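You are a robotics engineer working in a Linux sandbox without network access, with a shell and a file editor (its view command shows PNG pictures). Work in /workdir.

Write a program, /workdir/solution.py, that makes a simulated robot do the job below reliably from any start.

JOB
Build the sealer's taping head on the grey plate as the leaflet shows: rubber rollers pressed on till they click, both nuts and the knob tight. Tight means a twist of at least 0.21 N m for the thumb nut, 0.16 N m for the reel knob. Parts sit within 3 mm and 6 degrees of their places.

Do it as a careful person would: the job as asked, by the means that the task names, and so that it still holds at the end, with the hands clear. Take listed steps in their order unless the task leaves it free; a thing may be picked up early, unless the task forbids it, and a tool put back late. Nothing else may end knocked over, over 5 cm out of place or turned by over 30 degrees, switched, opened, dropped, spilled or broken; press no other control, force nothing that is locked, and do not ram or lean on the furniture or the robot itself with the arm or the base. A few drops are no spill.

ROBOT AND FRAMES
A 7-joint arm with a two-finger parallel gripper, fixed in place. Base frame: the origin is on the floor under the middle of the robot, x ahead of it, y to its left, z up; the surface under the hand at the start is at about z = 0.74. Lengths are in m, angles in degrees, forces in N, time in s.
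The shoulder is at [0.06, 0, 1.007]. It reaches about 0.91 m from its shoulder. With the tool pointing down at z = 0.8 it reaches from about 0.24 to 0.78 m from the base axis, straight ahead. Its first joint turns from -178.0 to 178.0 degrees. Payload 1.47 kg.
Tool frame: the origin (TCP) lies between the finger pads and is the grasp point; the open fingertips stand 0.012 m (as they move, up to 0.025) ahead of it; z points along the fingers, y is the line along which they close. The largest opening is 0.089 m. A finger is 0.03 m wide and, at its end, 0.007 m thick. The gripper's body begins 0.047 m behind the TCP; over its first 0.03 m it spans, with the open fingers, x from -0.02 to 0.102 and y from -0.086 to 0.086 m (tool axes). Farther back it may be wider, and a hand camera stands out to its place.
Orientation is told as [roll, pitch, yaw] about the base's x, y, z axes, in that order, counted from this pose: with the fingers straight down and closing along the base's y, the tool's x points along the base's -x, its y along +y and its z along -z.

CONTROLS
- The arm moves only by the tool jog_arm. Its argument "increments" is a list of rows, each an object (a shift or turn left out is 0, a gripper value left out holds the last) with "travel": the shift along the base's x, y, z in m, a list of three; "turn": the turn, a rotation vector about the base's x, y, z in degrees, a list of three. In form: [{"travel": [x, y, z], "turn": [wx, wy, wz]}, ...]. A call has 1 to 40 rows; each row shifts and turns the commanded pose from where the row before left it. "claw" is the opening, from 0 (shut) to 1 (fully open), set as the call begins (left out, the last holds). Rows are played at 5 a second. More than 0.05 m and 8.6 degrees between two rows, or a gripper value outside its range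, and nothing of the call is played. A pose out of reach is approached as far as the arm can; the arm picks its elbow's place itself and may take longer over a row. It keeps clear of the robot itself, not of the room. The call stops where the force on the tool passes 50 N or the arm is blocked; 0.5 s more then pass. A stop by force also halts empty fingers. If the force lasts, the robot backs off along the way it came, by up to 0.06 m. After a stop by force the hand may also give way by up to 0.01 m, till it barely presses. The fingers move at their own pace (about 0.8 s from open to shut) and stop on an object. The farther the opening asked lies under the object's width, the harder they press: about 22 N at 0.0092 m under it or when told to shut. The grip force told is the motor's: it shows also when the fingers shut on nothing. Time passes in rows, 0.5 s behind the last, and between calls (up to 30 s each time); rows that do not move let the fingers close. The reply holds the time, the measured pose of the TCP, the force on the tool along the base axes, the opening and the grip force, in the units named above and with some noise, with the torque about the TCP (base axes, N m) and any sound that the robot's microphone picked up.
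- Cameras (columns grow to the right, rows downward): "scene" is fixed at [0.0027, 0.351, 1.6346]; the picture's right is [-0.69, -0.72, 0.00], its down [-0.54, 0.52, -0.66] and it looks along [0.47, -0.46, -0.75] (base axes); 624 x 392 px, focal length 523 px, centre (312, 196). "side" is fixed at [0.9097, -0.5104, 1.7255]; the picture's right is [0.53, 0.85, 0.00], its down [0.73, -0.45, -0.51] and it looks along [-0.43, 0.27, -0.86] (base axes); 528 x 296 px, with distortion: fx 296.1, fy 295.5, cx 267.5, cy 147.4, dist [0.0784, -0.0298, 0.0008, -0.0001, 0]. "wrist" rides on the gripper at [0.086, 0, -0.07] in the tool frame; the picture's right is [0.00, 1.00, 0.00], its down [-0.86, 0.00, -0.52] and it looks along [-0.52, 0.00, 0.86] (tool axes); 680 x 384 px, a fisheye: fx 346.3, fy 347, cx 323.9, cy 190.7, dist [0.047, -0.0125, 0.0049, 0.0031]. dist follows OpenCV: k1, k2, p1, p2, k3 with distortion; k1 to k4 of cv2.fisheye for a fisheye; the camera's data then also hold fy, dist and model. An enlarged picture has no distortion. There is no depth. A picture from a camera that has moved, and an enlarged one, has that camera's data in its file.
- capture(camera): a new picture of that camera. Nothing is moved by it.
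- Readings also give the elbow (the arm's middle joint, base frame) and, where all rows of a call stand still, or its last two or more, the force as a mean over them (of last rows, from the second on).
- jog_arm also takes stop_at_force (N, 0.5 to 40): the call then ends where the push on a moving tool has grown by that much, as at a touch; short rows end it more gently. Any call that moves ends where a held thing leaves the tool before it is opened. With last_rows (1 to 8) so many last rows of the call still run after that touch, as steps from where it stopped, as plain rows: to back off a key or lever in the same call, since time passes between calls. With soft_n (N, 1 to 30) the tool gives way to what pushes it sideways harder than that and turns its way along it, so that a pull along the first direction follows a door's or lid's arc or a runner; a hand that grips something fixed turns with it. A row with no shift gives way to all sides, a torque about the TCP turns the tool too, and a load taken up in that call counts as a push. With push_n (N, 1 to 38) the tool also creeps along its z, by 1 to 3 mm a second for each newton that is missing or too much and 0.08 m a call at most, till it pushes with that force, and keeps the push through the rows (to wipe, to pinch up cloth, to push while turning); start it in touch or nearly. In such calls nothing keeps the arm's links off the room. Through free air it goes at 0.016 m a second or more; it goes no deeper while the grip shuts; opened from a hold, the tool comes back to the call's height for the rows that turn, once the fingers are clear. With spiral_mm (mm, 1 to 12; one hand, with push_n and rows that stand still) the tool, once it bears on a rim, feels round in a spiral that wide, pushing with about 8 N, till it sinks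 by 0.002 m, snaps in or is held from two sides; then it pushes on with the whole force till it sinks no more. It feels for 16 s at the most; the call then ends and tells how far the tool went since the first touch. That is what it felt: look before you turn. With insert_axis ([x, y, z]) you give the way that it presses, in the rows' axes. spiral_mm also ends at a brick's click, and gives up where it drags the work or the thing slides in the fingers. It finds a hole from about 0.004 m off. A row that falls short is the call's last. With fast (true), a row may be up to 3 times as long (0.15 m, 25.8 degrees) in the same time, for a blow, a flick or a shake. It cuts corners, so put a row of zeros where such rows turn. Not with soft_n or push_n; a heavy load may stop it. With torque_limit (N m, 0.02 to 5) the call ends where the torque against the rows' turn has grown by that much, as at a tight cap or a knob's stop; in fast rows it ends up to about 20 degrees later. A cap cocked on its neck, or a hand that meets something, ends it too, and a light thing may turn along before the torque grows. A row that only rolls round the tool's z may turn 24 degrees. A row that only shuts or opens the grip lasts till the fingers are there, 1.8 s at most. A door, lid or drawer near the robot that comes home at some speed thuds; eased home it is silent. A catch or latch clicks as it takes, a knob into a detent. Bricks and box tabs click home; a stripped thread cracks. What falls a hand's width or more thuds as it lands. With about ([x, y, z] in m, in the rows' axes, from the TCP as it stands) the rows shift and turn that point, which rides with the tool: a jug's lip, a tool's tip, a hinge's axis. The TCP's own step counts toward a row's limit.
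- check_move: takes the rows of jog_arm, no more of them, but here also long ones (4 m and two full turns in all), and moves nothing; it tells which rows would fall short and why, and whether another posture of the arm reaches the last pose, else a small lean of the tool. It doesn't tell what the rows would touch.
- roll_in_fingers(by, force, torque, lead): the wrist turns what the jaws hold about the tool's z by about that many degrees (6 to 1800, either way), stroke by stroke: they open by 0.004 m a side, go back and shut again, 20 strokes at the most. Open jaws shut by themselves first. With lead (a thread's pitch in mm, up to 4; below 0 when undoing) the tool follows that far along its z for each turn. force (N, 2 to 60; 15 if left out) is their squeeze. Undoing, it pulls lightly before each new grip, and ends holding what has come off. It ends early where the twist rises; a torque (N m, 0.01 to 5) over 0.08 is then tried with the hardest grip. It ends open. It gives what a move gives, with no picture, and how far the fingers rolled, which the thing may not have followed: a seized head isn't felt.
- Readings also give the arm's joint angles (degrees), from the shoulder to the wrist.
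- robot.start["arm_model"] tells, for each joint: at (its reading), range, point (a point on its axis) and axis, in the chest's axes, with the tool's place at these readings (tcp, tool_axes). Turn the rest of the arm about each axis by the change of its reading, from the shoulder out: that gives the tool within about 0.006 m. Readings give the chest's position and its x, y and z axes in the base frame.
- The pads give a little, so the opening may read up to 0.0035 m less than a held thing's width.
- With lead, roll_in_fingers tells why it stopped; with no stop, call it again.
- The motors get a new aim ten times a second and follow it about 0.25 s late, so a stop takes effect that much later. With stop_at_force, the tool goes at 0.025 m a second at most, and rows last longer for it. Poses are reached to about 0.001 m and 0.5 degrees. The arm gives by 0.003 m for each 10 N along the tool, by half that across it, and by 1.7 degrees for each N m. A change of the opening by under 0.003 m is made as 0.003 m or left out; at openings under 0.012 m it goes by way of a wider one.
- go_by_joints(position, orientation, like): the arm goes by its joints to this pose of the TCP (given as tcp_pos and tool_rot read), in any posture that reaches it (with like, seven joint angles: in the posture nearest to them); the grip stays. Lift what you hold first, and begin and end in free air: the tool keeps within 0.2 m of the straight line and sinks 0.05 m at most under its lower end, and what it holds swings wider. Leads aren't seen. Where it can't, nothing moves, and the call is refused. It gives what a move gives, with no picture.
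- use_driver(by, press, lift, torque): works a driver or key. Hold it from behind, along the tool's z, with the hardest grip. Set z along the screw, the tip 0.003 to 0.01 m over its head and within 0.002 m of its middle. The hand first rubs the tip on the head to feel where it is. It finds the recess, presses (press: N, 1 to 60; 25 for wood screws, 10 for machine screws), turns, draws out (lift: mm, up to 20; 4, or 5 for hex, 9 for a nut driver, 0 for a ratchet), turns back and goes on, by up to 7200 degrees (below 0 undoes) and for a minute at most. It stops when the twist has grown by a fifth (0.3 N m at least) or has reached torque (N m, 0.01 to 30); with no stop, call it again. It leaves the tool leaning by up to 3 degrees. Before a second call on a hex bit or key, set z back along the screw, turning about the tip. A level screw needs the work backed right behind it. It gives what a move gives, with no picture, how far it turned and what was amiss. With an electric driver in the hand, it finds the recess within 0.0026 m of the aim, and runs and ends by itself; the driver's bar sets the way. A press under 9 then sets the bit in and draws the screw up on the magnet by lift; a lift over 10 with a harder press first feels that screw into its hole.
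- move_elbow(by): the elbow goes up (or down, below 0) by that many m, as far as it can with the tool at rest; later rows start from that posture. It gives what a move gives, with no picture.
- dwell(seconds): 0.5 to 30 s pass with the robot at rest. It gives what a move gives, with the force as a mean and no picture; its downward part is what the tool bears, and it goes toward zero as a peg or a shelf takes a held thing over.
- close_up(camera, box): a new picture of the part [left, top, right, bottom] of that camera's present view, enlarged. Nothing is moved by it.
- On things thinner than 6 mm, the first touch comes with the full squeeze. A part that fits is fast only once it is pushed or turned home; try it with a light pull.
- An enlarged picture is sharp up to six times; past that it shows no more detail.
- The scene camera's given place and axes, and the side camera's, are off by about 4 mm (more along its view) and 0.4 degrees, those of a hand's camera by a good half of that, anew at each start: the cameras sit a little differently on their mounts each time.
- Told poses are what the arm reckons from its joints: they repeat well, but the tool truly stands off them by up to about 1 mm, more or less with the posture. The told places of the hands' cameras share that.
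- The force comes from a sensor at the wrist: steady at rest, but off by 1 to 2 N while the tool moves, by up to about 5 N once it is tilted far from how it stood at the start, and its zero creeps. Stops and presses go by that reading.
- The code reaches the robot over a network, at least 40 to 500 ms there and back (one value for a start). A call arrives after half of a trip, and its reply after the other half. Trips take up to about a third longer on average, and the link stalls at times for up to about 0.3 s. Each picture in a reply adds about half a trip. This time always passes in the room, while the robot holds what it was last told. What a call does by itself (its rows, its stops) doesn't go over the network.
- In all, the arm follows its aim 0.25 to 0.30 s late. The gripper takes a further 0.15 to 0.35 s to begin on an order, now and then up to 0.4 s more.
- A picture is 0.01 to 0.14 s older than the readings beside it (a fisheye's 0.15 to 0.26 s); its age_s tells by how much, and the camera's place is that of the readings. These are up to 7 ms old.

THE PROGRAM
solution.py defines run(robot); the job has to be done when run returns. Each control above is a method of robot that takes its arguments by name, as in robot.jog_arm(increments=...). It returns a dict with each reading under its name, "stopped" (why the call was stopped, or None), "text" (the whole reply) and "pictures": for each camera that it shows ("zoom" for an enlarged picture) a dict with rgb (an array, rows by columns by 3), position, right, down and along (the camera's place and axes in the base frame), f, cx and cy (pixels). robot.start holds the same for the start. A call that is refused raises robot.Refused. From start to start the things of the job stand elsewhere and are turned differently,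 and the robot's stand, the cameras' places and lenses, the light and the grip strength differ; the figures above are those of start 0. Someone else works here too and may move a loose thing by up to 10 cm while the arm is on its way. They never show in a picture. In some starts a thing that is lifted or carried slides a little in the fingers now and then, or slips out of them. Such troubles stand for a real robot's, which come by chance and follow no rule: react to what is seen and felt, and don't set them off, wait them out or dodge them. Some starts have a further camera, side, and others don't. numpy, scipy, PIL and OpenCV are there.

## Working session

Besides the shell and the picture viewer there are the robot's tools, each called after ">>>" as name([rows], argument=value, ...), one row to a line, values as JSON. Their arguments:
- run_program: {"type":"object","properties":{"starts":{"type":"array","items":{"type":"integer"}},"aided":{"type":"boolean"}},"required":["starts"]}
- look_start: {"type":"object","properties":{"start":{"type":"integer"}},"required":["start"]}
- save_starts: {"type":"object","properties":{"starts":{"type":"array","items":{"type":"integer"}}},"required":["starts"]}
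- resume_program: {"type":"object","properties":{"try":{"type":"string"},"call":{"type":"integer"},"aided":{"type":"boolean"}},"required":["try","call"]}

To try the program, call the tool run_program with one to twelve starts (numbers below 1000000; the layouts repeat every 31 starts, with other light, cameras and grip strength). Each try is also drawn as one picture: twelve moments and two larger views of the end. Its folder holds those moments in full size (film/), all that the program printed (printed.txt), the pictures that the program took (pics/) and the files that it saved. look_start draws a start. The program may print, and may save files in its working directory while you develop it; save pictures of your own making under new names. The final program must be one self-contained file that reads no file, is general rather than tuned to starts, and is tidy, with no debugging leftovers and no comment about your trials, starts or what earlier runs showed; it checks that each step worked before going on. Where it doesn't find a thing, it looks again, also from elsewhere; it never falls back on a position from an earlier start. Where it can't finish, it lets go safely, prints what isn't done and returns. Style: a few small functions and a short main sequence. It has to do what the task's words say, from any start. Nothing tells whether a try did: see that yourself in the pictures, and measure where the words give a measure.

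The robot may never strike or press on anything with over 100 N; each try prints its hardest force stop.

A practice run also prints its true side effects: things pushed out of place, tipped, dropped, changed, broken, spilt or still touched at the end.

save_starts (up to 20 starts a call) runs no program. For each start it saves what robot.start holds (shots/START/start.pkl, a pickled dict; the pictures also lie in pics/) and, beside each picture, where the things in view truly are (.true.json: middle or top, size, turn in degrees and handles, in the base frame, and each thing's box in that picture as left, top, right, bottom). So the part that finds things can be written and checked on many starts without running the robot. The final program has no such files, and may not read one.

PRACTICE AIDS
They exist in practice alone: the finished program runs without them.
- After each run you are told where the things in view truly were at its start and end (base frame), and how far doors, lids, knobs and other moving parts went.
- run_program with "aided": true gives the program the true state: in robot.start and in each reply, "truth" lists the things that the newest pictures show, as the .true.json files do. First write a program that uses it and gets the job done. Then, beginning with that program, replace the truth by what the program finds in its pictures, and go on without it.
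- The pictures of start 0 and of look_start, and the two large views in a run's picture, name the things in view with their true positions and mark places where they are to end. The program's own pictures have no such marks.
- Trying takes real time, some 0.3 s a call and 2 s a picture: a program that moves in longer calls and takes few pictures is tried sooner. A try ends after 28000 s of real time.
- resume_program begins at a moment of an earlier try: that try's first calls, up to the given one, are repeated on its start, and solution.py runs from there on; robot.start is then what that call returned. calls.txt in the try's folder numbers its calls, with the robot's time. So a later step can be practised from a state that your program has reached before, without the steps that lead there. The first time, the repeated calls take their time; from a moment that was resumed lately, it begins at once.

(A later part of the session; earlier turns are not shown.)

View /workdir/runs/051_start413/film.png

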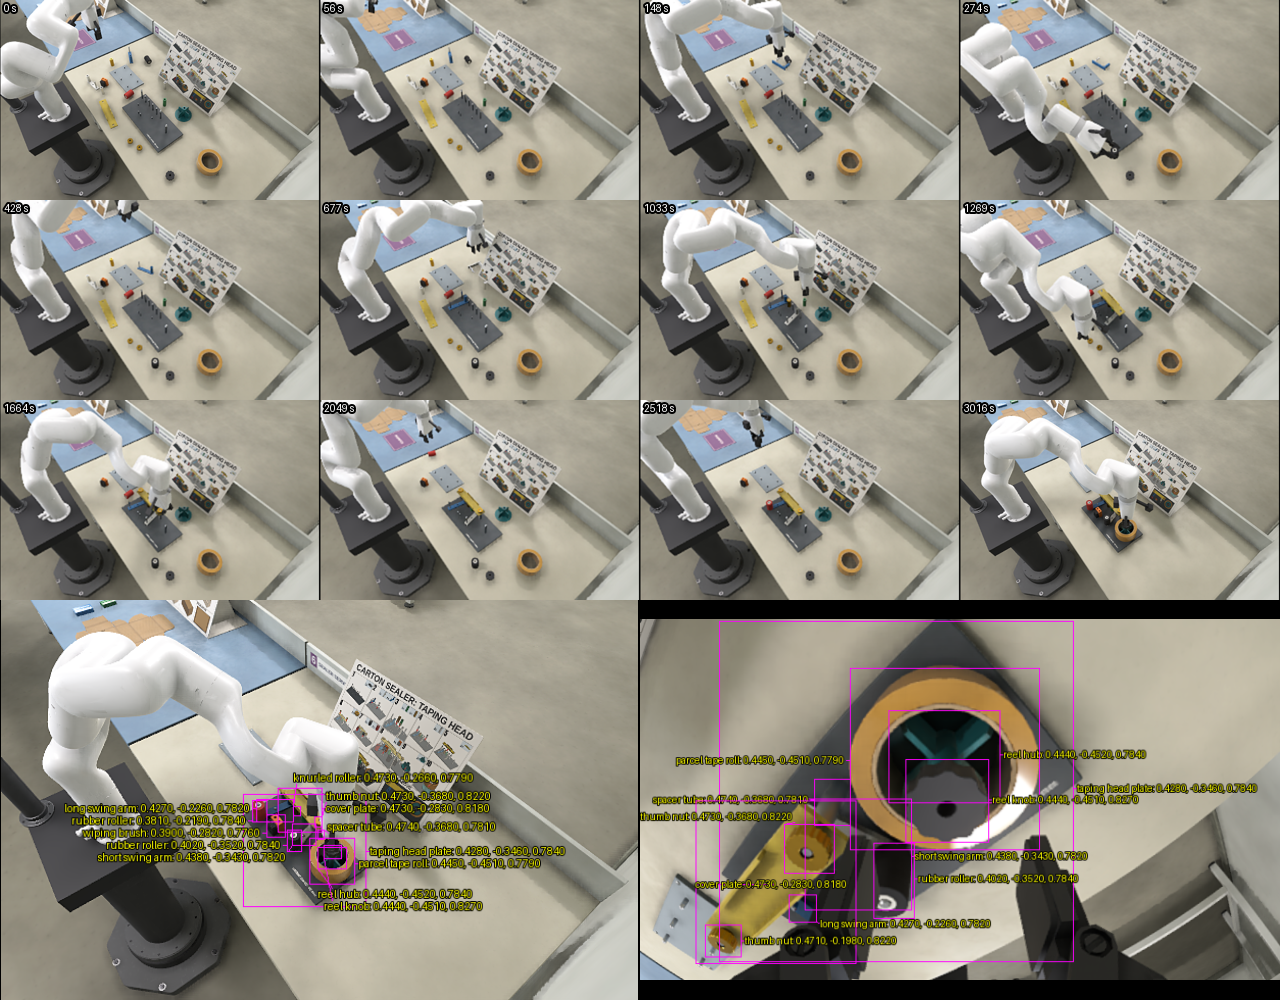

